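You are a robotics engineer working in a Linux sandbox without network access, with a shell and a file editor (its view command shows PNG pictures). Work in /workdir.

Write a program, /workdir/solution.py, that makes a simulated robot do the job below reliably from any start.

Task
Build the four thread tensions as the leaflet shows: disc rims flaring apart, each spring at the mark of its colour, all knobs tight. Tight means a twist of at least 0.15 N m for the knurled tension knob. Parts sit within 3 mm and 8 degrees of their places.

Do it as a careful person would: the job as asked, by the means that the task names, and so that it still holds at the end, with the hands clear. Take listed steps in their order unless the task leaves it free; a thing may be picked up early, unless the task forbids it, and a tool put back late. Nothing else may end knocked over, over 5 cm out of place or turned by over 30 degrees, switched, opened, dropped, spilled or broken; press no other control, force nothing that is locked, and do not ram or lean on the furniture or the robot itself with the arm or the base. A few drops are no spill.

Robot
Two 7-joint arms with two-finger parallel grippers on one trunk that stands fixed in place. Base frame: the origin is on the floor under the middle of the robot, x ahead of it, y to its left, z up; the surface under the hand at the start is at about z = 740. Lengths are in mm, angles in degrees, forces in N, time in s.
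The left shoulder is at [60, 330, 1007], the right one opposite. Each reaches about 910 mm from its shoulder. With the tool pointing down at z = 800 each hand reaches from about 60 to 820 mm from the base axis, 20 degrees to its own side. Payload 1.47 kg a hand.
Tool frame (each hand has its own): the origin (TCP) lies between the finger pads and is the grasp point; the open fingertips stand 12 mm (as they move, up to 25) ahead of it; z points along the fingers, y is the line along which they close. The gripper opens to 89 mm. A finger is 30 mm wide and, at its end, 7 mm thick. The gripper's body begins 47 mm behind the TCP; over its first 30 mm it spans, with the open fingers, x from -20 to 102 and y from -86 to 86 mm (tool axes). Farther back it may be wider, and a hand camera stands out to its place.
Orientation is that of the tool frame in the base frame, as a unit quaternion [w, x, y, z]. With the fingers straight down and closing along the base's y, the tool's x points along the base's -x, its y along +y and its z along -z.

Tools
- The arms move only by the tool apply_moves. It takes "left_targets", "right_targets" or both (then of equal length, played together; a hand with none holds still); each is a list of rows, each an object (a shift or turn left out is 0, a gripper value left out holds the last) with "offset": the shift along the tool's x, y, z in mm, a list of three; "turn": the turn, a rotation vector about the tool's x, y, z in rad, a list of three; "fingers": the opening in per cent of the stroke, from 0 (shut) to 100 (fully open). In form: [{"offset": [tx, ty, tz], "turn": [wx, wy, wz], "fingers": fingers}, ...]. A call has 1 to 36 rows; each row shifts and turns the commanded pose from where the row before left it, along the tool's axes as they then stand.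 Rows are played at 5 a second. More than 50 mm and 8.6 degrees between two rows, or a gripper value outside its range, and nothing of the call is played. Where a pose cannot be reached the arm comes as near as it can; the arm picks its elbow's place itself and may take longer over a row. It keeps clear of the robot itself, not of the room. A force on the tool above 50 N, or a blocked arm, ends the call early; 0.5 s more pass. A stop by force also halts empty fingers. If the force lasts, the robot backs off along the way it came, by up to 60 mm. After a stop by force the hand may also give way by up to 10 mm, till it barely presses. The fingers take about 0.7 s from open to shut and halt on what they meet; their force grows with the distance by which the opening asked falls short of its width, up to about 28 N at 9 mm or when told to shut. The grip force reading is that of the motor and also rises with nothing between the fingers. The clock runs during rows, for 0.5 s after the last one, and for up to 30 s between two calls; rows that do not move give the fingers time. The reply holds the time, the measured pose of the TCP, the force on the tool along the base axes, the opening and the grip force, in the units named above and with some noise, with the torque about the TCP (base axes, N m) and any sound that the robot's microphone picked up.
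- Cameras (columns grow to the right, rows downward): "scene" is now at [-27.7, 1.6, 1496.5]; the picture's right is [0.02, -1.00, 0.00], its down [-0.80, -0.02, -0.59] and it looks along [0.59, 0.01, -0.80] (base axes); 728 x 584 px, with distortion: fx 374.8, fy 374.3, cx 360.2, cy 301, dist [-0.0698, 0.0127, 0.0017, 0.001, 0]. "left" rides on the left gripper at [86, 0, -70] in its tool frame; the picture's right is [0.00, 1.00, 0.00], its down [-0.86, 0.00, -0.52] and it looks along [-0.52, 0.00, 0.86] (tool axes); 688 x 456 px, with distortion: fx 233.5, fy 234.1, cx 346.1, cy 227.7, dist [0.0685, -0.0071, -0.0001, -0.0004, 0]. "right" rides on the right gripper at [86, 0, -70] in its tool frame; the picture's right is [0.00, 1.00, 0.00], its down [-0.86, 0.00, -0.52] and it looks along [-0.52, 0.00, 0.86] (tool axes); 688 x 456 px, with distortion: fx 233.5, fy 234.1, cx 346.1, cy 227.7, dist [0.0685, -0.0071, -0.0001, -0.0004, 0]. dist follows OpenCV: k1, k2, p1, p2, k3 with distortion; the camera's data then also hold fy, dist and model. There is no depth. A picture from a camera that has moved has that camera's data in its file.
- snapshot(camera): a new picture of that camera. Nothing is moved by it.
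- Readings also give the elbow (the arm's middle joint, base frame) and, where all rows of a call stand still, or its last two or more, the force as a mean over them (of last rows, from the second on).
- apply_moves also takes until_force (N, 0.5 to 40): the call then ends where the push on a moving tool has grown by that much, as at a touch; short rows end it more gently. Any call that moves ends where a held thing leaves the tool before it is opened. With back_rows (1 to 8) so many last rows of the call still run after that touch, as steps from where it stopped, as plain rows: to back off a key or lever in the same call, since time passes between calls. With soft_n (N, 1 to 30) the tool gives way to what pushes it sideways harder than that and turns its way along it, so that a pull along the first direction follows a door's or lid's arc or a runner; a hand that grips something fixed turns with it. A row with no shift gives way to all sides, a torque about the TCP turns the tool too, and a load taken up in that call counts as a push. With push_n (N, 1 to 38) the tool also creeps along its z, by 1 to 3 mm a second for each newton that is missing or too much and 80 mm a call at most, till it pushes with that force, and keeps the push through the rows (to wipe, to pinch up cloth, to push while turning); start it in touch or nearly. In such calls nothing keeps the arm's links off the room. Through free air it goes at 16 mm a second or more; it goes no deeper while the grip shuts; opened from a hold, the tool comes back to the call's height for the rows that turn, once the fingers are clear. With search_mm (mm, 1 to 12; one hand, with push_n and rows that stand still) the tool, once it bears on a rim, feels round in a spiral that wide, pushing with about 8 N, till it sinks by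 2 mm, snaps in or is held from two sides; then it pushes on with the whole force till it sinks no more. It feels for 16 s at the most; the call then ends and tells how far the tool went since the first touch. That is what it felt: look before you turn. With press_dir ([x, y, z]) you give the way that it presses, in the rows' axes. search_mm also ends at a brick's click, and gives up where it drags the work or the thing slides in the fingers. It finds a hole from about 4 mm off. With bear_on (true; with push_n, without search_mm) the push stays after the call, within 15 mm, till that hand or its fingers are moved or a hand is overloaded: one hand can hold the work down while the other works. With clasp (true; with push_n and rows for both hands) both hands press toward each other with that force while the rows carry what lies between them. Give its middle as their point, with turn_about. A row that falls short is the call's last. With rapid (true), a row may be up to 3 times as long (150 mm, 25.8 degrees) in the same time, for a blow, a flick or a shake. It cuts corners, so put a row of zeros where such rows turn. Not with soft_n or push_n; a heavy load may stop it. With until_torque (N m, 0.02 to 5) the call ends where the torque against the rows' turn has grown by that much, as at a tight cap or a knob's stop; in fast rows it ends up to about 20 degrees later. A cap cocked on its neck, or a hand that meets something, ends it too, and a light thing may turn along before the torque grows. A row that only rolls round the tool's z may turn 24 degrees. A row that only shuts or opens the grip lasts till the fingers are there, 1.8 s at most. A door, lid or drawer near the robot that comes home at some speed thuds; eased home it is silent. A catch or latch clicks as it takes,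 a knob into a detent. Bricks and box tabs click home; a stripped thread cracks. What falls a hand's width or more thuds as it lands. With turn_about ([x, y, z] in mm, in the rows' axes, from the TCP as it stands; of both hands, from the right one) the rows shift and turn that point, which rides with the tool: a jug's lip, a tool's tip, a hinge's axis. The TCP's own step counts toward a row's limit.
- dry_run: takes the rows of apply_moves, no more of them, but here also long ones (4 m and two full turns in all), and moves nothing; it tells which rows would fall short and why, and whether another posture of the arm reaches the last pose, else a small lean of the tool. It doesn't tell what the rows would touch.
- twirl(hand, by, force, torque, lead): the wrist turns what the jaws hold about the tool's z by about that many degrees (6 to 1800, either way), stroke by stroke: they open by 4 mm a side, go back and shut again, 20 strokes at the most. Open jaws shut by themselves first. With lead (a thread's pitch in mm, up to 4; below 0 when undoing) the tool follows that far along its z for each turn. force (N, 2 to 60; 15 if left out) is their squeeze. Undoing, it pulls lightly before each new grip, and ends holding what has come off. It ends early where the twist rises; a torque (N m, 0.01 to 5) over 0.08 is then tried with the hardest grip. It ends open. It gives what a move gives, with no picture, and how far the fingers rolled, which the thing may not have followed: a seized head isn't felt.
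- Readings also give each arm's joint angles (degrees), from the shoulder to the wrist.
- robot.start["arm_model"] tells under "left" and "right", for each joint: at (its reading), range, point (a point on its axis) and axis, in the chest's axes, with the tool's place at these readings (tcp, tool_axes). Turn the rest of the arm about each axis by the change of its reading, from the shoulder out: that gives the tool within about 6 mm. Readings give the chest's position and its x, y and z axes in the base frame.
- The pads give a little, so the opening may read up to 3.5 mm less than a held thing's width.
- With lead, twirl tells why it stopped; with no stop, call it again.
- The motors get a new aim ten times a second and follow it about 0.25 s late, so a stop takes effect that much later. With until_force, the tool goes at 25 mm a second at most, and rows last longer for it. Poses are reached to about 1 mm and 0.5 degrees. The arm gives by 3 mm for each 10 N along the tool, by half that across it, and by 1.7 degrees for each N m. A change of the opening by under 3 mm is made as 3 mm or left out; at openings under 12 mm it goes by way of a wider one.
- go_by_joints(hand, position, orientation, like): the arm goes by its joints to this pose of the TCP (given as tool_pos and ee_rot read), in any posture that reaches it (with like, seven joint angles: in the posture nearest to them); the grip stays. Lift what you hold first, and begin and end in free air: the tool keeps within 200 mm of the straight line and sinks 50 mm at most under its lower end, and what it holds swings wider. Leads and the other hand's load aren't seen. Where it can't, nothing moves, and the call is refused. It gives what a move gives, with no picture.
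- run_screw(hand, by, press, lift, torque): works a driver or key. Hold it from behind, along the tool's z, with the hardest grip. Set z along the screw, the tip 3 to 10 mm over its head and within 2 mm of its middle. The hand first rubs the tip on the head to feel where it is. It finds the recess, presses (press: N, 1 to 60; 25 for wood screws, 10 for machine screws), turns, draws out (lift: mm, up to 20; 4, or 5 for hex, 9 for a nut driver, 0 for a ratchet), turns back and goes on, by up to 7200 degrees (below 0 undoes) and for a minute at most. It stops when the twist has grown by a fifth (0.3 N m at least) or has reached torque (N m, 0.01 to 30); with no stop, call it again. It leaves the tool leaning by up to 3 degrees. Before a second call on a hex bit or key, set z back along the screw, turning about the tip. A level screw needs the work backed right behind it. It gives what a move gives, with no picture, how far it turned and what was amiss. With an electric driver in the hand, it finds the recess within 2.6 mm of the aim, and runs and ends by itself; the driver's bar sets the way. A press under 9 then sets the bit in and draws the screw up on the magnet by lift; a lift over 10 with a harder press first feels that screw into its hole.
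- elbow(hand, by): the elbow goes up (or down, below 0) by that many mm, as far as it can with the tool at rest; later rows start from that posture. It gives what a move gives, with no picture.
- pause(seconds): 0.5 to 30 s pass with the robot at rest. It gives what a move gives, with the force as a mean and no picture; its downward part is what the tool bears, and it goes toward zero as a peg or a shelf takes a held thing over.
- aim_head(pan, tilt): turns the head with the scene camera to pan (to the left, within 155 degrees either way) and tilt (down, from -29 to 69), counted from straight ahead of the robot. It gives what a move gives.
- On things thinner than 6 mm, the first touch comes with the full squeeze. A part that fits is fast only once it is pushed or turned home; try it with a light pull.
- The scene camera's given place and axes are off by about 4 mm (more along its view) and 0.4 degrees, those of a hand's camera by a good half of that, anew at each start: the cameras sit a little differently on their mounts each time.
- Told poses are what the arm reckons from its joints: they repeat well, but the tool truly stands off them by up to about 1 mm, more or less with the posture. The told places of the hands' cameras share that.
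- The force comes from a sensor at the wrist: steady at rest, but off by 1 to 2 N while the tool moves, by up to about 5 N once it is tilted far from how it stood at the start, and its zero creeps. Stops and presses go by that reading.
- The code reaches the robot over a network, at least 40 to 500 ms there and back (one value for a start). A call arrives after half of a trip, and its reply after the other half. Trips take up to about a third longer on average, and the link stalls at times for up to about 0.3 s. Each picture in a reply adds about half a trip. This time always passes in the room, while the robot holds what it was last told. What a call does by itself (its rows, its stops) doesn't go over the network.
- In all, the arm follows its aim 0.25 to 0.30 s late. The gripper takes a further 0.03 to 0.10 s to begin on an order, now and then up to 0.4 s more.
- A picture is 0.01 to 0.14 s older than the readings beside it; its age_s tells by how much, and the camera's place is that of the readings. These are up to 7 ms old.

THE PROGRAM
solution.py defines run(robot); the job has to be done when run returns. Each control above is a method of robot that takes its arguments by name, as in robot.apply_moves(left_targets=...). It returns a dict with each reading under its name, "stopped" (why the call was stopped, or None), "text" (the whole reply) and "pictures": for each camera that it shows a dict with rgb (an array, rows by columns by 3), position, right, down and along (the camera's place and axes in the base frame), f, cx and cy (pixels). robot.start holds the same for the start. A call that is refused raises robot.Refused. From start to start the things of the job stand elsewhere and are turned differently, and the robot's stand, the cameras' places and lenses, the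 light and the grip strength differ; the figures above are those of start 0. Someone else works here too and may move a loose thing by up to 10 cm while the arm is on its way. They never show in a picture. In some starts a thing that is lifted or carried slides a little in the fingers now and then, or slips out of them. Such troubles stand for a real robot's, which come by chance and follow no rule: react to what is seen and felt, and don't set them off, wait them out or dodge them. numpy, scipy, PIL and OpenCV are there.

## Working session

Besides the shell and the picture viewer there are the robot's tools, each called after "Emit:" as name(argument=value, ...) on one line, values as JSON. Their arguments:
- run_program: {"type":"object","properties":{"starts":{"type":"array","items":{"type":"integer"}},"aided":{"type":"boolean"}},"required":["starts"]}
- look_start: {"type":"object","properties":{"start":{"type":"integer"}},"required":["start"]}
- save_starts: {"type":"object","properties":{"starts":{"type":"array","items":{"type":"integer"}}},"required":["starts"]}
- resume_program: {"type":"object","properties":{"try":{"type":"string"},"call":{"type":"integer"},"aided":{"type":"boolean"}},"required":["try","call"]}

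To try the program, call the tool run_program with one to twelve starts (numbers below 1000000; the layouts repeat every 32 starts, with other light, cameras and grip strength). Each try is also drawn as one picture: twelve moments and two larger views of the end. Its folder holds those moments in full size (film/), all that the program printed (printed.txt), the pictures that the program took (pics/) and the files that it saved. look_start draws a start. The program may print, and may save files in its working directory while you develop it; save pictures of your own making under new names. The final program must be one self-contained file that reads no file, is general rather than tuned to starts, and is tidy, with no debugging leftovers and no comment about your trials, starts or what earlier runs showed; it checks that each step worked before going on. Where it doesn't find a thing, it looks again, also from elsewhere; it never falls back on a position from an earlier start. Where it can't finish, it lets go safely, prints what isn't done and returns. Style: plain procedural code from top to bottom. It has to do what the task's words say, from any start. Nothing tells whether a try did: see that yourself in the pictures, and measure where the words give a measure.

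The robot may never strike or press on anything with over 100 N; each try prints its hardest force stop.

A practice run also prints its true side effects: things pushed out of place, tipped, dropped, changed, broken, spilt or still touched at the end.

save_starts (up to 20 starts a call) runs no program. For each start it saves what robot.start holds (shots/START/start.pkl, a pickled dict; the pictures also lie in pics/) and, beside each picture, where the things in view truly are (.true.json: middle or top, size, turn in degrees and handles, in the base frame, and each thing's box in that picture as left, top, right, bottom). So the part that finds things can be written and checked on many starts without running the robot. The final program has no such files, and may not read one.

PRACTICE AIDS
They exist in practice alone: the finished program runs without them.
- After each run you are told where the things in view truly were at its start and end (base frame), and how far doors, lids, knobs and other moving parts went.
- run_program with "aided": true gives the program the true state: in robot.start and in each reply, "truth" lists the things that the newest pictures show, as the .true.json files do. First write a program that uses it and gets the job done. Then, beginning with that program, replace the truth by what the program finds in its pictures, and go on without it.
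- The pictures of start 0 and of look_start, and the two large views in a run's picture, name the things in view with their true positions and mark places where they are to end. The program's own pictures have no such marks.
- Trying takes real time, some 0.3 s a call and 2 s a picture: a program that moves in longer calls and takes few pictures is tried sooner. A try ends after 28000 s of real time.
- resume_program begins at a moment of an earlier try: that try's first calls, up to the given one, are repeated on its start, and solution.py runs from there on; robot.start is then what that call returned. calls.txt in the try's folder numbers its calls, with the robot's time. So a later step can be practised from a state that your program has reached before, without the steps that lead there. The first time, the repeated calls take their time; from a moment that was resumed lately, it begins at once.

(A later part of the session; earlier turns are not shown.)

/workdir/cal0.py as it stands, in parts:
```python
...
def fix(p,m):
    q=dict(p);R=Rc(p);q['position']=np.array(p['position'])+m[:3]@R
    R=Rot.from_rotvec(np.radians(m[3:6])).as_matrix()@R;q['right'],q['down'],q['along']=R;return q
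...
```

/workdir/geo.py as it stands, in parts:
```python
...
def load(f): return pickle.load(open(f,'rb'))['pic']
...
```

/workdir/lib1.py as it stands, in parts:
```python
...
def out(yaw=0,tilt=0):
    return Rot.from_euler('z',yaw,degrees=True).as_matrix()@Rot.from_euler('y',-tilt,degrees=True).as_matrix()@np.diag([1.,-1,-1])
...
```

View /workdir/v/m.png

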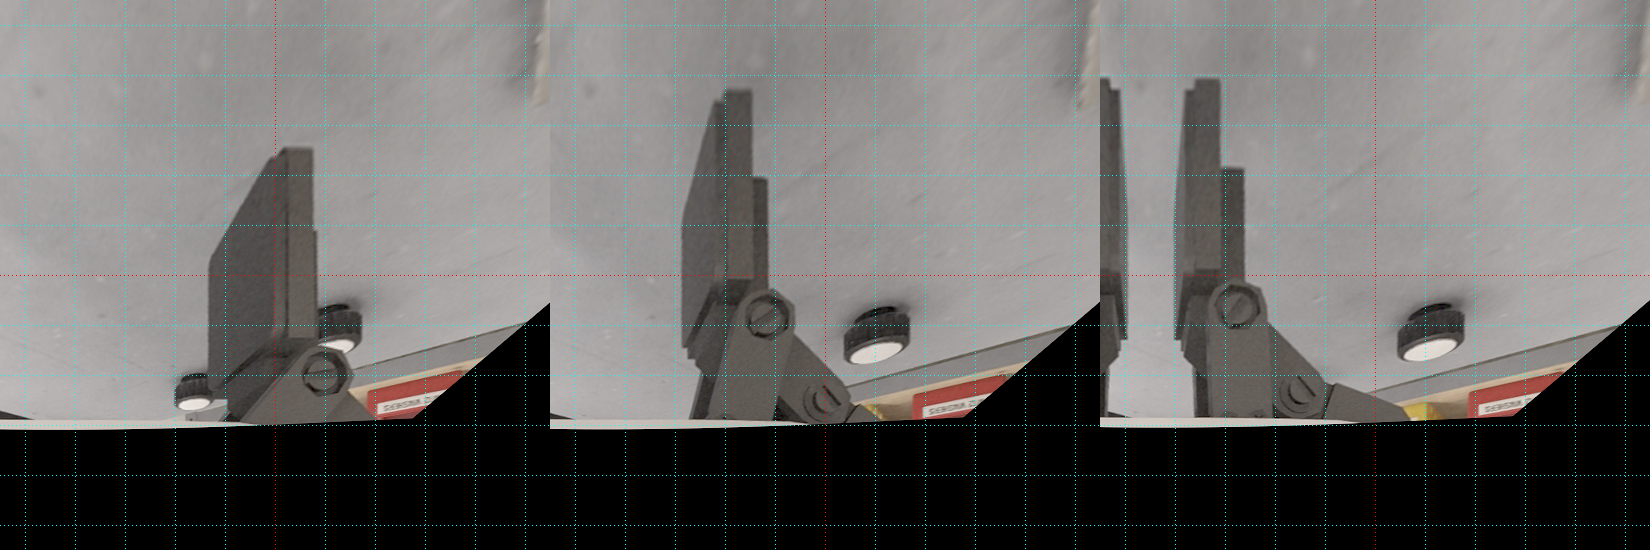

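```bash
mkdir -p /workdir/src; cd /workdir/src; cat > 1_head.py <<'E'
"""Builds the four thread tensions: bush, steel disc, brass disc, spring and knob on each stud.

Lengths are in mm and places in the base frame. A part's place is the middle of its underside.
"""
import itertools

import cv2
import numpy as np
from scipy import ndimage
from scipy.optimize import least_squares
from scipy.spatial.transform import Rotation

# The bench and the kit.
TABLE = 740.0
PANEL_TOP = TABLE + 18
STUD_TOP = PANEL_TOP + 60
RACK_SEAT = TABLE + 36
STUD_PITCH = 62.0
STUD_BEHIND_MARK = 30.0
MARK_SIZE = (12.0, 32.0)
THREAD_LEAD = 1.25
TIGHT = 0.22
LAYERS = ('bush', 'steel', 'brass', 'spring', 'knob')
HUES = {'yellow': 44.0, 'green': 130.0, 'red': 2.0, 'blue': 223.0}
SIZE = {'bush': (20.0, 16.0), 'steel': (34.0, 4.0), 'brass': (34.0, 4.0),
        'spring': (15.0, 24.0), 'knob': (27.4, 20.0)}
BENCH = (230.0, 980.0, -500.0, 520.0)

# The robot.
HANDS = ('left', 'right')
SIDE = {'left': 1.0, 'right': -1.0}
STROKE = 88.8
WRIST_REACH = 628.0
TRAVEL = TABLE + 145
UP = np.array([0.0, 0.0, 1.0])

state = {}


def layer_of(kind):
    """Springs go by their colours, all other parts by the name of their layer."""
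    return 'spring' if kind in HUES else kind


def level(angle):
    """The level unit vector at this heading in degrees."""
    return np.array([np.cos(np.radians(angle)), np.sin(np.radians(angle)), 0.0])


def heading(vector):
    return np.degrees(np.arctan2(vector[1], vector[0]))


def unit(vectors):
    return vectors / np.maximum(np.linalg.norm(vectors, axis=-1, keepdims=True), 1e-9)


def apart(a, b):
    """The distance of two places as seen from above."""
    return np.linalg.norm((np.asarray(a) - b)[..., :2], axis=-1)


def turned(degrees):
    """The matrix of a rotation vector given in degrees."""
    return Rotation.from_rotvec(np.radians(degrees)).as_matrix()


E
cat > 2_pics.py <<'E'
# ---------------------------------------------------------------- pictures

def remounted(pic, mount):
    """The picture with its camera shifted and turned in the camera's own axes."""
    return dict(pic, eye=pic['told_eye'] + mount[:3] @ pic['told_axes'],
                axes=turned(mount[3:]) @ pic['told_axes'])


def project(pic, points):
    """The pixels (column, row) at which these points show."""
    seen = (points - pic['eye']) @ pic['axes'].T
    depth = np.maximum(seen[..., 2], 1.0)
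    x, y = np.clip(seen[..., 0] / depth, -2, 2), np.clip(seen[..., 1] / depth, -2, 2)
    k1, k2, p1, p2, k3 = pic['dist']
    r2 = x * x + y * y
    gain = 1 + r2 * (k1 + r2 * (k2 + r2 * k3))
    return np.stack([pic['cx'] + pic['f'] * (x * gain + 2 * p1 * x * y + p2 * (r2 + 2 * x * x)),
                     pic['cy'] + pic['fy'] * (y * gain + 2 * p2 * x * y + p1 * (r2 + 2 * y * y))], -1)


def sample(image, pixels):
    """The image's values at these pixels, zero outside it."""
    if image.ndim == 3:
        return np.stack([sample(image[..., k], pixels) for k in range(image.shape[2])], -1)
    return ndimage.map_coordinates(image, [pixels[..., 1], pixels[..., 0]], order=1)


def pixel_size(pic, point):
    return np.linalg.norm(point - pic['eye']) / pic['f']


def grid(region, z, step):
    """Points on a level grid over the region (x from, x to, y from, y to)."""
    x, y = np.meshgrid(np.arange(region[0], region[1], step),
                       np.arange(region[2], region[3], step), indexing='ij')
    return np.stack([x, y, np.full_like(x, z)], -1)


def around(place, reach):
    return place[0] - reach, place[0] + reach + 0.01, place[1] - reach, place[1] + reach + 0.01


def prepared(raw, mount, fingers=None):
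    """A picture ready for measuring: colours scaled by the bench's grey, the fingers masked out.

    fingers is the TCP's place, the tool's axes and the opening, for a hand's camera.
    """
    u, _, v = np.linalg.svd(np.array([raw['right'], raw['down'], raw['along']], float))
    pic = {key: raw[key] for key in ('f', 'fy', 'cx', 'cy', 'dist')}
    pic = remounted(dict(pic, told_eye=np.array(raw['position'], float), told_axes=u @ v), mount)
    rgb = np.asarray(raw['rgb'], np.float32)
    free = np.ones(rgb.shape[:2], np.uint8)
    if fingers:
        pic['tcp'], axes, gap = fingers
        for low, high in finger_boxes(gap):
            corners = np.array(list(itertools.product(*zip(low - 1.5, high + 1.5))))
            hull = cv2.convexHull(project(pic, pic['tcp'] + corners @ axes.T).astype(np.int32))
            cv2.fillConvexPoly(free, hull, 0)
    pic['free'] = free.astype(np.float32)
    pixels = project(pic, grid((300, 780, -250, 380), TABLE, 8))
    bench = sample(rgb, pixels)[sample(pic['free'], pixels) > 0.99]
    bench = bench[(np.ptp(bench, axis=1) < 0.25 * bench.max(1)) & (bench.max(1) > 50)]
    if len(bench) > 20:
        bench = bench[bench.sum(1) <= np.percentile(bench.sum(1), 75)]
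    pic['rgb'] = rgb / (np.median(bench, 0) if len(bench) else np.float32(140))
    pic['hue'], pic['sat'], pic['value'] = cv2.split(cv2.cvtColor(pic['rgb'], cv2.COLOR_RGB2HSV))
    pic['likeness'] = {}
    return pic


def ramp(values, zero, one):
    return np.clip((values - zero) / (one - zero), 0, 1)


def likeness(pic, kind):
    """For each pixel, from 0 to 1, how much it looks like that kind of surface."""
    if kind not in pic['likeness']:
        sat, value = pic['sat'], pic['value']
        if kind == 'bush':
            like = ramp(value, 0.7, 0.4) * ramp(sat * value, 0.2, 0.12)
        elif kind == 'knob':
            like = ramp(value, 0.45, 1.2) * ramp(sat, 0.45, 0.3)
        elif kind == 'steel':
            like = ramp(sat, 0.4, 0.25) * ramp(value, 0.3, 0.5)
        else:
            hue, width = {'brass': (47, 17), 'yellow': (47, 17), 'wood': (24, 13)}.get(kind) or (HUES[kind], 24)
            off = np.abs((pic['hue'] - hue + 180) % 360 - 180)
            width = 15 if kind == 'red' else width
            like = ramp(off, width, width - 5) * ramp(sat, 0.2, 0.5) * ramp(sat * value, 0.04, 0.1)
        pic['likeness'][kind] = like * pic['free']
    return pic['likeness'][kind]


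def pixel_normals(pic, points, normals, tangents):
    """Unit vectors in the picture that stand square on an edge and point outward."""
    pixels = project(pic, points)
    along = unit(project(pic, points + 0.1 * tangents) - pixels)
    across = along[..., ::-1] * [1, -1]
    outward = np.sum(across * (project(pic, points + 0.1 * normals) - pixels), -1, keepdims=True)
    return across * np.where(outward < 0, -1, 1)


# ---------------------------------------------------------------- the panel

def on_panel(panel, points):
    """Points given from the middle of the row of marks (behind, left, up), in the base frame."""
    return panel[:3] + np.asarray(points, float) @ turned([0, 0, panel[3]]).T


def mark_place(index):
    return np.array([0.0, (1.5 - index) * STUD_PITCH, 0.0])


def stud_top(panel, index):
    return on_panel(panel, mark_place(index) + [STUD_BEHIND_MARK, 0, STUD_TOP - PANEL_TOP])


def find_marks(pic, region):
    """The row of four colour marks: the panel (x, y, z, turn) and its colours from the left."""
    step = 1.5
    points = grid(region, PANEL_TOP, step)
    pixels = project(pic, points)
    patches = []
    for colour in HUES:
        mask = (sample(likeness(pic, colour), pixels) > 0.5).astype(np.uint8)
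        count, labels, stats, _ = cv2.connectedComponentsWithStats(mask)
        patches.append([(points[labels == k].mean(0), colour) for k in range(1, count)
                        if 150 < stats[k, cv2.CC_STAT_AREA] * step ** 2 < 750])
    best, found = 6.0, None
    for row in itertools.product(*patches):
        row = sorted(row, key=lambda patch: -patch[0][1])
        places = np.array([place for place, _ in row])
        panel = np.append(places.mean(0), heading(places[0] - places[3]) - 90)
        misfit = apart(places, on_panel(panel, [mark_place(k) for k in range(4)])).max()
        if misfit < best:
            best, found = misfit, (panel, [colour for _, colour in row])
    return found


def mark_edges(pic, panel, colours):
    """Where the marks' edges show: points on the panel, their pixels and the edges' normals."""
    points, normals, names = [], [], []
    for index, colour in enumerate(colours):
        for axis, sign in itertools.product((0, 1), (-1, 1)):
            half, other = MARK_SIZE[axis] / 2, MARK_SIZE[1 - axis] / 2
            for along in np.arange(3 - other, other - 2.9, 1.5):
                points.append(mark_place(index) + sign * half * np.eye(3)[axis] + along * np.eye(3)[1 - axis])
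                normals.append(sign * np.eye(3)[axis])
                names.append(colour)
    points, normals, names = np.array(points), np.array(normals), np.array(names)
    steps = np.linspace(-3, 3, 41)
    pixels = project(pic, on_panel(panel, points[:, None] + normals[:, None] * steps[:, None]))
    profile = sample(pic['rgb'], pixels)
    inside, outside = profile[:, :4].mean(1), profile[:, -4:].mean(1)
    swing = inside - outside
    share = np.einsum('nsc,nc->ns', profile - outside[:, None], swing) / (np.sum(swing ** 2, 1)[:, None] + 1e-6)
    offset = 6 * np.trapezoid(share, axis=1) / 40 - 3
    stray = np.linalg.norm(profile - outside[:, None] - share[..., None] * swing[:, None], axis=2).max(1)
    good = (sample(pic['free'], pixels).min(1) > 0.99) & (np.abs(offset) < 2.2) & (stray < 0.3)
    good &= (outside.min(1) > 0.8) & (np.ptp(outside, axis=1) < 0.33 * outside.max(1))
    good &= (share.min(1) > -0.3) & (share.max(1) < 1.3) & (np.linalg.norm(swing, axis=1) > 0.4)
    for colour in colours:
        good &= (names != colour) | (sample(likeness(pic, colour), pixels[:, 2]) > 0.4)
    points, normals, offset = points[good], normals[good], offset[good]
    outward = normals @ turned([0, 0, panel[3]]).T
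    seen = on_panel(panel, points + normals * offset[:, None])
    return points, project(pic, seen), pixel_normals(pic, seen, outward, np.cross(UP, outward))


def edge_misses(pic, panel, edges):
    points, pixels, normals = edges
    return np.sum((project(pic, on_panel(panel, points)) - pixels) * normals, -1)


def fit_mount(pics, panel, colours):
    """The error in a hand camera's mount and the panel's place, from views of the marks."""
    spread = np.array([4, 4, 4, 0.5, 0.5, 0.5, 30, 30, 0.3, 5])
    start = np.r_[np.zeros(6), panel]
    marks = [mark_place(k) for k in range(4)]
    rows = [(pic, find_marks(pic, around(panel, 170))) for pic in pics]
    rows = [(pic, project(pic, on_panel(row[0], marks))) for pic, row in rows if row and row[1] == colours]
    if len(rows) < 3:
        return None

    def rough(x):
        misses = [project(remounted(pic, x[:6]), on_panel(x[6:], marks)) - pixels for pic, pixels in rows]
        return np.r_[np.ravel(misses), (x - start) / spread]

    def fine(x):
        misses = [edge_misses(remounted(pic, x[:6]), x[6:], found) for pic, found in zip(pics, edges)]
        return np.r_[np.concatenate(misses), (x - start) / spread]

    x = least_squares(rough, start, loss='soft_l1').x
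    for _ in range(3):
        edges = [mark_edges(remounted(pic, x[:6]), x[6:], colours) for pic in pics]
        x = least_squares(fine, x, loss='soft_l1', f_scale=0.5).x
    misses = fine(x)[:-len(x)]
    return (x[:6], x[6:]) if len(misses) > 250 and np.median(np.abs(misses)) < 0.5 else None


def refit_panel(pic, panel, colours):
    """The panel as this picture shows it, which takes out the arm's own error in this posture."""
    spread = np.array([2.0, 2.0, 1.5, 0.4])
    x = panel
    for _ in range(3):
        edges = mark_edges(pic, x, colours)
        if len(edges[0]) < 30:
            return None
        x = least_squares(lambda x: np.r_[edge_misses(pic, x, edges), (x - panel) / spread],
                          x, loss='soft_l1', f_scale=0.5).x
    return x


# ---------------------------------------------------------------- loose parts

def outline(kind, place, eye, axis=UP):
    """A part's outline as seen from the eye: points from its place, normals and tangents."""
    toward = eye - place
    toward = toward - axis * (toward @ axis)
    first = unit(toward + 1e-6)
    second = np.cross(axis, first)
    angles = np.radians(np.arange(-177.5, 180, 5))
    width, height = SIZE[layer_of(kind)]
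    radius = width / 2
    if kind in ('steel', 'brass', 'knob'):
        radius, rim = {'steel': (radius, 0.7), 'brass': (radius, 3.7), 'knob': (10.5, height)}[kind]
        heights = np.full(len(angles), rim)
        upright = np.zeros(len(angles), bool)
    else:
        low, high = (0.0, height) if kind == 'bush' else (0.8, height - 0.8)
        flank = np.arccos(min(1.0, radius / max(np.linalg.norm(toward), 1e-6)))
        heights = np.where(np.abs(angles) < flank, low, high)
        count = int(8 * flank * np.linalg.norm(toward) / np.linalg.norm(eye - place))
        between = np.linspace(low, high, count + 2)[1:-1]
        upright = np.arange(len(angles) + 2 * count) >= len(angles)
        angles = np.r_[angles, np.full(count, flank), np.full(count, -flank)]
        heights = np.r_[heights, between, between]
    normals = np.cos(angles)[:, None] * first + np.sin(angles)[:, None] * second
    tangents = np.where(upright[:, None], axis, np.cross(axis, normals))
    return radius * normals + heights[:, None] * axis, normals, tangents


def contrast(pic, kind, places, axis=UP):
    """For each place, how much more the inside of the part's outline looks like it than the outside."""
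    middle = places.reshape(-1, 3).mean(0)
    points, normals, _ = outline(kind, middle, pic['eye'], axis)
    points, normals = points[::2], normals[::2]
    size = pixel_size(pic, middle)
    inward, outward = max(1.2, 1.1 * size), max(1.5, 1.3 * size)
    if kind == 'knob':
        inward, outward = max(1.5, size), 1.8
    like = likeness(pic, kind)
    inside = sample(like, project(pic, places[..., None, :] + points - inward * normals))
    outside = sample(like, project(pic, places[..., None, :] + points + outward * normals))
    return (inside - outside).mean(-1)


def best_place(pic, kind, near, reach):
    """The best place for such a part within reach of a guess, and its contrast there."""
    for reach, step in ((reach, 1.5), (1.5, 0.5)):
        places = grid(around(near, reach), near[2], step).reshape(-1, 3)
        scores = contrast(pic, kind, places)
        near = places[np.argmax(scores)]
    return near, scores.max()


def sightings(pic, kind, region):
    """Places in the region where a part of this kind seems to stand, each with its contrast."""
    width, height = SIZE[layer_of(kind)]
    foot = RACK_SEAT if kind in ('steel', 'brass') else TABLE
    step = 2.0
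    points = grid(region, foot + (height if kind == 'knob' else height / 2), step)
    pixels = project(pic, points)
    like = sample(likeness(pic, kind), pixels)
    if kind == 'knob':
        dark = ndimage.gaussian_filter(sample(likeness(pic, 'bush'), pixels), 10 / step)
        like = ramp(like, 0.6, 1) * ramp(dark, 0.05, 0.15)
    if kind == 'steel':
        like = like * ramp(ndimage.gaussian_filter(sample(likeness(pic, 'wood'), pixels), 16 / step), 0.1, 0.25)
    blob = ndimage.gaussian_filter(like, 0.25 * width / step) - ndimage.gaussian_filter(like, 0.8 * width / step)
    peaks = (blob == ndimage.maximum_filter(blob, int(width / step))) & (blob > 0.15)
    found = []
    for point in points[peaks]:
        place, score = best_place(pic, kind, np.r_[point[:2], foot], 7.5)
        if score > 0.33:
            found.append((place, score))
    found.sort(key=lambda sighting: -sighting[1])
    return [(place, score) for k, (place, score) in enumerate(found)
            if all(apart(place, other) > width for other, _ in found[:k])]


E
cat > 3_grip.py <<'E'
# ---------------------------------------------------------------- the gripper and its room

def fingertip(gap):
    """How far the fingertips stand ahead of the TCP at this opening."""
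    return np.interp(gap, [0, 13, 22, 34, 45, 65, STROKE], [24.5, 25.2, 25.1, 24.7, 23.5, 20, 12.4])


def finger_boxes(gap):
    """Both fingers as boxes (low corner, high corner) in the tool frame."""
    tip, half = fingertip(gap), gap / 2
    boxes = []
    for wide, thick, front, back in ((15, 7.5, 0, 18), (15, 13, 18, 40), (17, 19, 40, 52), (20, 36, 52, 64)):
        boxes.append(([-wide, half, tip - back], [wide, half + thick, tip - front]))
        boxes.append(([-wide, -half - thick, tip - back], [wide, -half, tip - front]))
    boxes.append(([-20, -half - 52, -75], [20, half + 52, min(tip - 62, -42)]))
    return np.array(boxes, float)


E
cd /workdir; cat > t_survey.py <<'E'
import pickle,json,glob,time,sys
exec(open('src/1_head.py').read()+open('src/2_pics.py').read()+open('src/3_grip.py').read())
for i in range(32):
    d=pickle.load(open(f'shots/{i}/start.pkl','rb'));t0=time.time()
    pic=prepared(d['pictures']['scene'],np.zeros(6))
    m=find_marks(pic,BENCH)
    th=json.load(open(f'shots/{i}/pics/000_scene.true.json'))['things']
    s=f'{i} {m[0].round(1)} {"".join(c[0] for c in m[1])} ' if m else f'{i} NOMARKS '
    for kind in ['bush','steel','brass','knob']+list(HUES):
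        T=[np.array(t['centre']) for t in th if layer_of(kind) in t['name']]
        F=sightings(pic,kind,BENCH)
        ok=[sc for p,sc in F if any(apart(p,c)<16 for c in T)];bad=[(p,sc) for p,sc in F if not any(apart(p,c)<16 for c in T)]
        s+=f'|{kind[:3]} {len(ok)}'+(f' {min(ok):.2f}' if ok else '')+(f' x{len(bad)} '+','.join('%d'%(100*sc) for p,sc in bad[:5]) if bad else '')
    print(s,round(time.time()-t0,1))
E
python3 t_survey.py
```

```text
0 [5.124e+02 4.630e+01 7.580e+02 4.000e-01] ygrb |bus 4 0.91 x19 76,64,59,53,50|ste 4 0.87 x3 56,50,36|bra 4 0.66 x5 43,43,42,38,36|kno 0 x12 88,85,73,71,43|yel 1 0.90 x12 84,84,82,54,54|gre 1 0.54|red 1 0.91 x2 36,33|blu 1 0.90 x2 55,47 0.7
1 [ 5.655e+02 -2.300e+00  7.580e+02 -5.000e-01] ygrb |bus 4 0.95 x31 70,65,65,63,62|ste 4 0.84 x5 56,54,53,53,40|bra 4 0.78 x5 50,48,47,41,39|kno 0 x14 74,68,67,58,53|yel 1 0.85 x9 90,88,87,58,55|gre 1 0.73|red 1 0.82 x2 36,35|blu 1 0.87 x3 66,50,33 0.7
2 [ 5.232e+02 -5.690e+01  7.580e+02 -1.000e-01] ygrb |bus 3 0.92 x38 91,67,59,58,56|ste 3 0.87 x5 88,60,50,49,35|bra 2 0.76 x6 60,50,49,46,41|kno 0 x11 76,67,66,56,46|yel 0 x14 90,89,89,86,56|gre 0 x1 45|red 0 x2 82,35|blu 1 0.77 x7 63,61,53,52,52 0.7
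3 [ 5.581e+02 -5.260e+01  7.580e+02  2.000e-01] ygrb |bus 4 0.91 x42 67,66,66,56,54|ste 4 0.50 x3 54,51,50|bra 3 0.78 x5 49,47,45,40,37|kno 0 x12 91,79,70,60,59|yel 1 0.86 x10 84,83,83,56,54|gre 1 0.57 x1 33|red 1 0.76 x1 39|blu 1 0.78 x8 65,61,57,54,45 0.7
4 [ 5.166e+02  1.002e+02  7.580e+02 -5.000e-01] ygrb |bus 4 0.85 x16 69,64,58,52,52|ste 4 0.43 x2 50,48|bra 3 0.65 x5 44,43,43,41,37|kno 0 x6 77,61,54,53,41|yel 1 0.89 x10 86,83,83,50,47|gre 1 0.60|red 1 0.78 x1 36|blu 1 0.78 0.6
5 [ 5.012e+02 -5.380e+01  7.580e+02  4.000e-01] ygrb |bus 4 0.82 x28 70,63,59,55,55|ste 4 0.84 x4 53,52,52,37|bra 4 0.55 x5 50,48,45,40,35|kno 0 x8 64,64,57,56,44|yel 1 0.87 x11 88,83,81,59,55|gre 1 0.49|red 1 0.81 x1 34|blu 1 0.88 x7 60,60,56,56,50 0.6
6 [ 5.183e+02 -1.008e+02  7.580e+02  2.000e-01] ygrb |bus 4 0.97 x35 66,62,57,54,52|ste 4 0.83 x4 49,47,38,35|bra 4 0.43 x5 46,46,40,38,34|kno 0 x14 90,85,81,72,63|yel 1 0.94 x10 79,78,78,58,51|gre 1 0.81 x1 33|red 1 0.92 x2 35,34|blu 1 0.93 x5 61,60,59,50,40 0.7
7 NOMARKS |bus 4 0.60 x11 59,58,56,37,36|ste 4 0.82 x5 49,48,46,43,40|bra 4 0.74 x5 45,44,41,36,33|kno 0 x5 68,65,63,56,36|yel 1 0.80 x13 86,86,83,46,46|gre 1 0.41|red 1 0.65 x1 33|blu 1 0.63 x5 53,48,44,38,37 0.6
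8 [ 5.057e+02  2.300e+00  7.580e+02 -2.000e-01] ygrb |bus 4 0.87 x31 67,60,60,58,55|ste 4 0.86 x5 52,52,48,48,42|bra 3 0.77 x5 42,42,40,38,33|kno 0 x10 79,77,69,64,50|yel 1 0.84 x9 84,82,81,54,52|gre 1 0.58|red 1 0.79 x1 35|blu 1 0.79 x5 62,56,56,44,33 0.7
9 [ 523.  -103.5  758.     0. ] ygrb |bus 2 0.91 x36 88,66,60,59,57|ste 1 0.43 x9 85,81,81,50,49|bra 4 0.39 x5 47,46,42,39,36|kno 0 x9 82,76,65,62,50|yel 1 0.90 x12 88,83,79,57,56|gre 1 0.59|red 1 0.82 x2 37,34|blu 0 x6 66,60,55,55,49 0.7
10 [ 5.108e+02 -2.000e-01  7.580e+02  0.000e+00] ygrb |bus 4 0.94 x31 63,60,59,56,55|ste 4 0.87 x6 54,53,48,39,36|bra 4 0.72 x7 46,44,40,39,35|kno 0 x14 84,80,80,75,42|yel 1 0.93 x17 84,80,79,53,53|gre 1 0.61|red 1 0.94 x1 36|blu 1 0.74 x5 60,59,50,43,35 0.7
11 [ 5.567e+02 -1.526e+02  7.580e+02  4.000e-01] ygrb |bus 4 0.62 x40 66,64,64,60,59|ste 4 0.85 x8 56,54,50,45,38|bra 3 0.46 x5 49,49,46,41,38|kno 0 x15 69,67,65,54,48|yel 1 0.92 x15 83,80,74,58,56|gre 1 0.54|red 1 0.82 x4 37,37,36,34|blu 1 0.81 x8 64,64,55,51,51 0.8
12 [ 5.194e+02  5.310e+01  7.580e+02 -1.000e-01] ygrb |bus 4 0.95 x22 66,61,61,59,58|ste 4 0.87 x2 50,49|bra 4 0.73 x5 47,46,44,39,37|kno 0 x7 76,68,66,49,48|yel 1 0.92 x15 81,81,79,57,52|gre 1 0.53 x1 33|red 0 x3 92,36,34|blu 1 0.87 x3 63,54,42 0.7
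13 [ 5.579e+02 -5.900e+01  7.580e+02  1.000e-01] ygrb |bus 4 0.96 x25 65,63,62,59,53|ste 4 0.87 x5 59,57,56,52,41|bra 4 0.73 x5 51,50,45,42,38|kno 0 x12 73,71,65,64,63|yel 1 0.95 x15 90,88,87,55,54|gre 1 0.66|red 1 0.80 x4 38,37,35,34|blu 1 0.84 x6 67,63,62,54,37 0.7
14 [ 5.099e+02 -1.050e+02  7.580e+02  1.000e-01] ygrb |bus 4 0.93 x39 67,66,63,59,57|ste 4 0.82 x7 52,52,51,45,45|bra 4 0.50 x5 48,47,45,42,37|kno 0 x10 69,65,57,54,38|yel 1 0.90 x10 91,90,85,57,51|gre 1 0.58|red 1 0.76 x1 36|blu 1 0.80 x7 69,67,63,57,44 0.7
15 [ 5.174e+02 -1.060e+01  7.580e+02  3.000e-01] ygrb |bus 4 0.78 x32 58,54,53,53,53|ste 4 0.80 x5 51,51,49,40,37|bra 3 0.71 x4 44,42,38,35|kno 0 x9 71,68,64,62,46|yel 1 0.83 x10 85,83,82,54,50|gre 1 0.51|red 1 0.66 x2 37,33|blu 1 0.56 x5 53,52,47,43,34 0.7
16 [ 5.620e+02 -1.538e+02  7.580e+02 -2.000e-01] ygrb |bus 4 0.92 x31 67,67,59,59,59|ste 4 0.85 x7 56,55,54,48,40|bra 4 0.73 x5 51,50,48,39,36|kno 0 x9 76,75,72,69,63|yel 1 0.87 x14 87,86,84,54,54|gre 1 0.59|red 1 0.88 x1 36|blu 1 0.73 x7 73,61,59,56,49 0.7
17 NOMARKS |bus 4 0.83 x34 72,64,62,56,55|ste 4 0.84 x6 53,53,49,47,38|bra 4 0.77 x5 46,46,45,36,33|kno 0 x9 62,60,56,55,54|yel 1 0.75 x11 88,88,87,59,57|gre 1 0.47|red 1 0.49 x1 34|blu 1 0.62 x4 62,59,54,42 0.7
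18 [ 5.688e+02 -5.080e+01  7.580e+02  1.000e-01] ygrb |bus 4 0.89 x29 63,62,61,60,57|ste 4 0.81 x6 56,55,53,41,36|bra 4 0.74 x5 46,44,42,40,36|kno 0 x8 67,59,59,47,43|yel 1 0.88 x9 85,83,83,52,49|gre 1 0.41|red 0 x1 34|blu 1 0.74 x3 58,54,51 0.8
19 [520.4 -59.4 758.    1. ] ygrb |bus 4 0.89 x40 70,67,64,58,57|ste 3 0.84 x6 82,53,52,51,48|bra 2 0.81 x7 76,72,49,48,46|kno 0 x6 71,61,53,48,34|yel 1 0.91 x11 91,90,89,58,53|gre 1 0.54|red 1 0.80 x2 37,35|blu 1 0.84 x8 65,63,62,58,53 0.6
20 [ 5.742e+02 -5.090e+01  7.580e+02 -5.000e-01] ygrb |bus 3 0.95 x33 94,63,62,61,59|ste 3 0.73 x3 83,55,50|bra 3 0.44 x5 46,44,42,38,36|kno 0 x12 74,70,68,64,54|yel 0 x8 92,76,76,75,52|gre 0 x1 63|red 0 x2 81,36|blu 0 x6 81,62,58,54,53 0.7
21 [ 5.148e+02 -5.000e-01  7.580e+02 -2.000e-01] ygrb |bus 4 0.87 x31 76,63,60,60,58|ste 4 0.86 x7 54,50,46,45,43|bra 4 0.79 x5 47,46,45,40,34|kno 0 x8 66,62,60,59,53|yel 1 0.84 x8 90,89,89,50,45|gre 1 0.45|red 1 0.77 x1 35|blu 1 0.68 x2 58,48 0.6
22 [ 5.085e+02 -1.078e+02  7.580e+02 -3.000e-01] ygrb |bus 4 0.67 x44 64,63,60,57,56|ste 4 0.78 x6 50,50,49,48,44|bra 4 0.64 x5 47,46,42,41,35|kno 0 x12 72,67,61,59,46|yel 1 0.91 x10 89,87,83,56,51|gre 1 0.55|red 1 0.84 x1 37|blu 1 0.78 x12 64,63,63,62,52 0.8
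23 [ 5.65e+02 -5.29e+01  7.58e+02  3.00e-01] ygrb |bus 4 0.63 x41 57,57,56,53,52|ste 3 0.87 x5 53,47,39,37,33|bra 4 0.41 x4 43,41,37,33|kno 0 x10 79,77,67,40,38|yel 1 0.93 x10 77,76,48,46,46|gre 1 0.62|red 0 x2 35,35|blu 1 0.86 x7 60,59,57,44,39 0.8
24 [ 5.519e+02 -2.000e-01  7.580e+02  5.000e-01] ygrb |bus 4 0.91 x36 71,66,62,56,55|ste 4 0.87 x5 59,56,56,48,44|bra 1 0.43 x7 79,76,75,51,45|kno 0 x7 82,71,70,52,51|yel 1 0.89 x16 84,82,69,59,56|gre 1 0.50|red 0 x1 33|blu 0 x3 65,59,46 0.7
25 [5.161e+02 4.370e+01 7.580e+02 4.000e-01] ygrb |bus 4 0.87 x5 60,55,36,35,33|ste 4 0.84 x4 52,52,47,42|bra 4 0.77 x5 43,42,39,38,35|kno 0 x6 82,75,69,60,35|yel 1 0.86 x14 80,79,77,58,50|gre 1 0.54|red 1 0.84 x1 36|blu 1 0.84 x2 58,49 0.6
26 [ 5.135e+02 -1.048e+02  7.580e+02 -4.000e-01] ygrb |bus 4 0.37 x43 71,67,66,59,57|ste 4 0.50 x6 50,49,49,49,46|bra 3 0.55 x5 50,48,47,39,38|kno 0 x17 73,71,63,61,53|yel 1 0.84 x16 85,85,83,68,58|gre 1 0.67 x1 36|red 1 0.89 x2 42,35|blu 1 0.94 x8 68,65,65,61,58 0.7
27 [570.2  -8.6 758.    0. ] ygrb |bus 4 0.93 x27 66,63,61,58,57|ste 1 0.88 x2 52,40|bra 2 0.74 x5 46,42,41,38,36|kno 0 x11 78,67,63,62,59|yel 1 0.90 x10 81,79,77,47,45|gre 1 0.55|red 1 0.78 x1 37|blu 1 0.85 x5 60,57,49,47,43 0.7
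28 [ 5.144e+02  4.610e+01  7.580e+02 -3.000e-01] ygrb |bus 4 0.75 x23 64,60,59,55,55|ste 4 0.82 x5 54,50,49,47,46|bra 4 0.74 x5 46,43,42,38,34|kno 0 x5 62,59,55,36,35|yel 1 0.75 x12 90,88,85,56,54|gre 1 0.35|red 1 0.70 x1 34|blu 1 0.58 x3 60,47,45 0.6
29 [ 5.131e+02 -1.067e+02  7.580e+02 -2.000e-01] ygrb |bus 4 0.95 x37 73,61,60,56,56|ste 3 0.85 x7 51,51,47,44,44|bra 3 0.73 x5 48,45,45,36,33|kno 0 x7 72,64,62,60,59|yel 1 0.84 x10 80,79,79,54,49|gre 1 0.49|red 1 0.89 x2 38,38|blu 1 0.83 x8 64,60,57,56,49 0.7
30 [ 5.136e+02 -4.620e+01  7.580e+02 -2.000e-01] ygrb |bus 3 0.88 x20 60,57,54,54,52|ste 4 0.83 x5 48,47,47,46,36|bra 4 0.76 x5 44,43,40,37,33|kno 0 x9 83,80,71,63,39|yel 1 0.88 x11 86,85,84,58,56|gre 1 0.46|red 1 0.83 x2 37,33|blu 1 0.84 x3 68,54,42 0.7
31 [ 5.182e+02 -6.160e+01  7.580e+02 -2.000e-01] ygrb |bus 4 0.97 x33 71,65,65,62,61|ste 4 0.45 x5 61,54,43,37,33|bra 2 0.83 x5 51,50,44,42,39|kno 0 x13 81,72,66,63,62|yel 1 0.91 x13 85,83,79,52,51|gre 1 0.65 x1 34|red 1 0.90 x2 40,35|blu 1 0.90 x7 66,62,55,54,43 0.7
```

```bash
cd /workdir; ls; ls src runs; cat src/1_head.py; cat src/3_grip.py
```

```text
cal0.pkl
cal0.py
crop.py
geo.py
lib0.py
lib1.py
mont.py
pics
runs
shots
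solution.py
src
start0
stats.py
t_survey.py
v
runs:
003_start7
004_start0
005_start0
006_start0
007_start0
008_start0

src:
1_head.py
2_pics.py
3_grip.py
"""Builds the four thread tensions: bush, steel disc, brass disc, spring and knob on each stud.

Lengths are in mm and places in the base frame. A part's place is the middle of its underside.
"""
import itertools

import cv2
import numpy as np
from scipy import ndimage
from scipy.optimize import least_squares
from scipy.spatial.transform import Rotation

# The bench and the kit.
TABLE = 740.0
PANEL_TOP = TABLE + 18
STUD_TOP = PANEL_TOP + 60
RACK_SEAT = TABLE + 36
STUD_PITCH = 62.0
STUD_BEHIND_MARK = 30.0
MARK_SIZE = (12.0, 32.0)
THREAD_LEAD = 1.25
TIGHT = 0.22
LAYERS = ('bush', 'steel', 'brass', 'spring', 'knob')
HUES = {'yellow': 44.0, 'green': 130.0, 'red': 2.0, 'blue': 223.0}
SIZE = {'bush': (20.0, 16.0), 'steel': (34.0, 4.0), 'brass': (34.0, 4.0),
        'spring': (15.0, 24.0), 'knob': (27.4, 20.0)}
BENCH = (230.0, 980.0, -500.0, 520.0)

# The robot.
HANDS = ('left', 'right')
SIDE = {'left': 1.0, 'right': -1.0}
STROKE = 88.8
WRIST_REACH = 628.0
TRAVEL = TABLE + 145
UP = np.array([0.0, 0.0, 1.0])

state = {}


def layer_of(kind):
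    """Springs go by their colours, all other parts by the name of their layer."""
    return 'spring' if kind in HUES else kind


def level(angle):
    """The level unit vector at this heading in degrees."""
    return np.array([np.cos(np.radians(angle)), np.sin(np.radians(angle)), 0.0])


def heading(vector):
    return np.degrees(np.arctan2(vector[1], vector[0]))


def unit(vectors):
    return vectors / np.maximum(np.linalg.norm(vectors, axis=-1, keepdims=True), 1e-9)


def apart(a, b):
    """The distance of two places as seen from above."""
    return np.linalg.norm((np.asarray(a) - b)[..., :2], axis=-1)


def turned(degrees):
    """The matrix of a rotation vector given in degrees."""
    return Rotation.from_rotvec(np.radians(degrees)).as_matrix()


# ---------------------------------------------------------------- the gripper and its room

def fingertip(gap):
    """How far the fingertips stand ahead of the TCP at this opening."""
    return np.interp(gap, [0, 13, 22, 34, 45, 65, STROKE], [24.5, 25.2, 25.1, 24.7, 23.5, 20, 12.4])


def finger_boxes(gap):
    """Both fingers as boxes (low corner, high corner) in the tool frame."""
    tip, half = fingertip(gap), gap / 2
    boxes = []
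    for wide, thick, front, back in ((15, 7.5, 0, 18), (15, 13, 18, 40), (17, 19, 40, 52), (20, 36, 52, 64)):
        boxes.append(([-wide, half, tip - back], [wide, half + thick, tip - front]))
        boxes.append(([-wide, -half - thick, tip - back], [wide, -half, tip - front]))
    boxes.append(([-20, -half - 52, -75], [20, half + 52, min(tip - 62, -42)]))
    return np.array(boxes, float)
```

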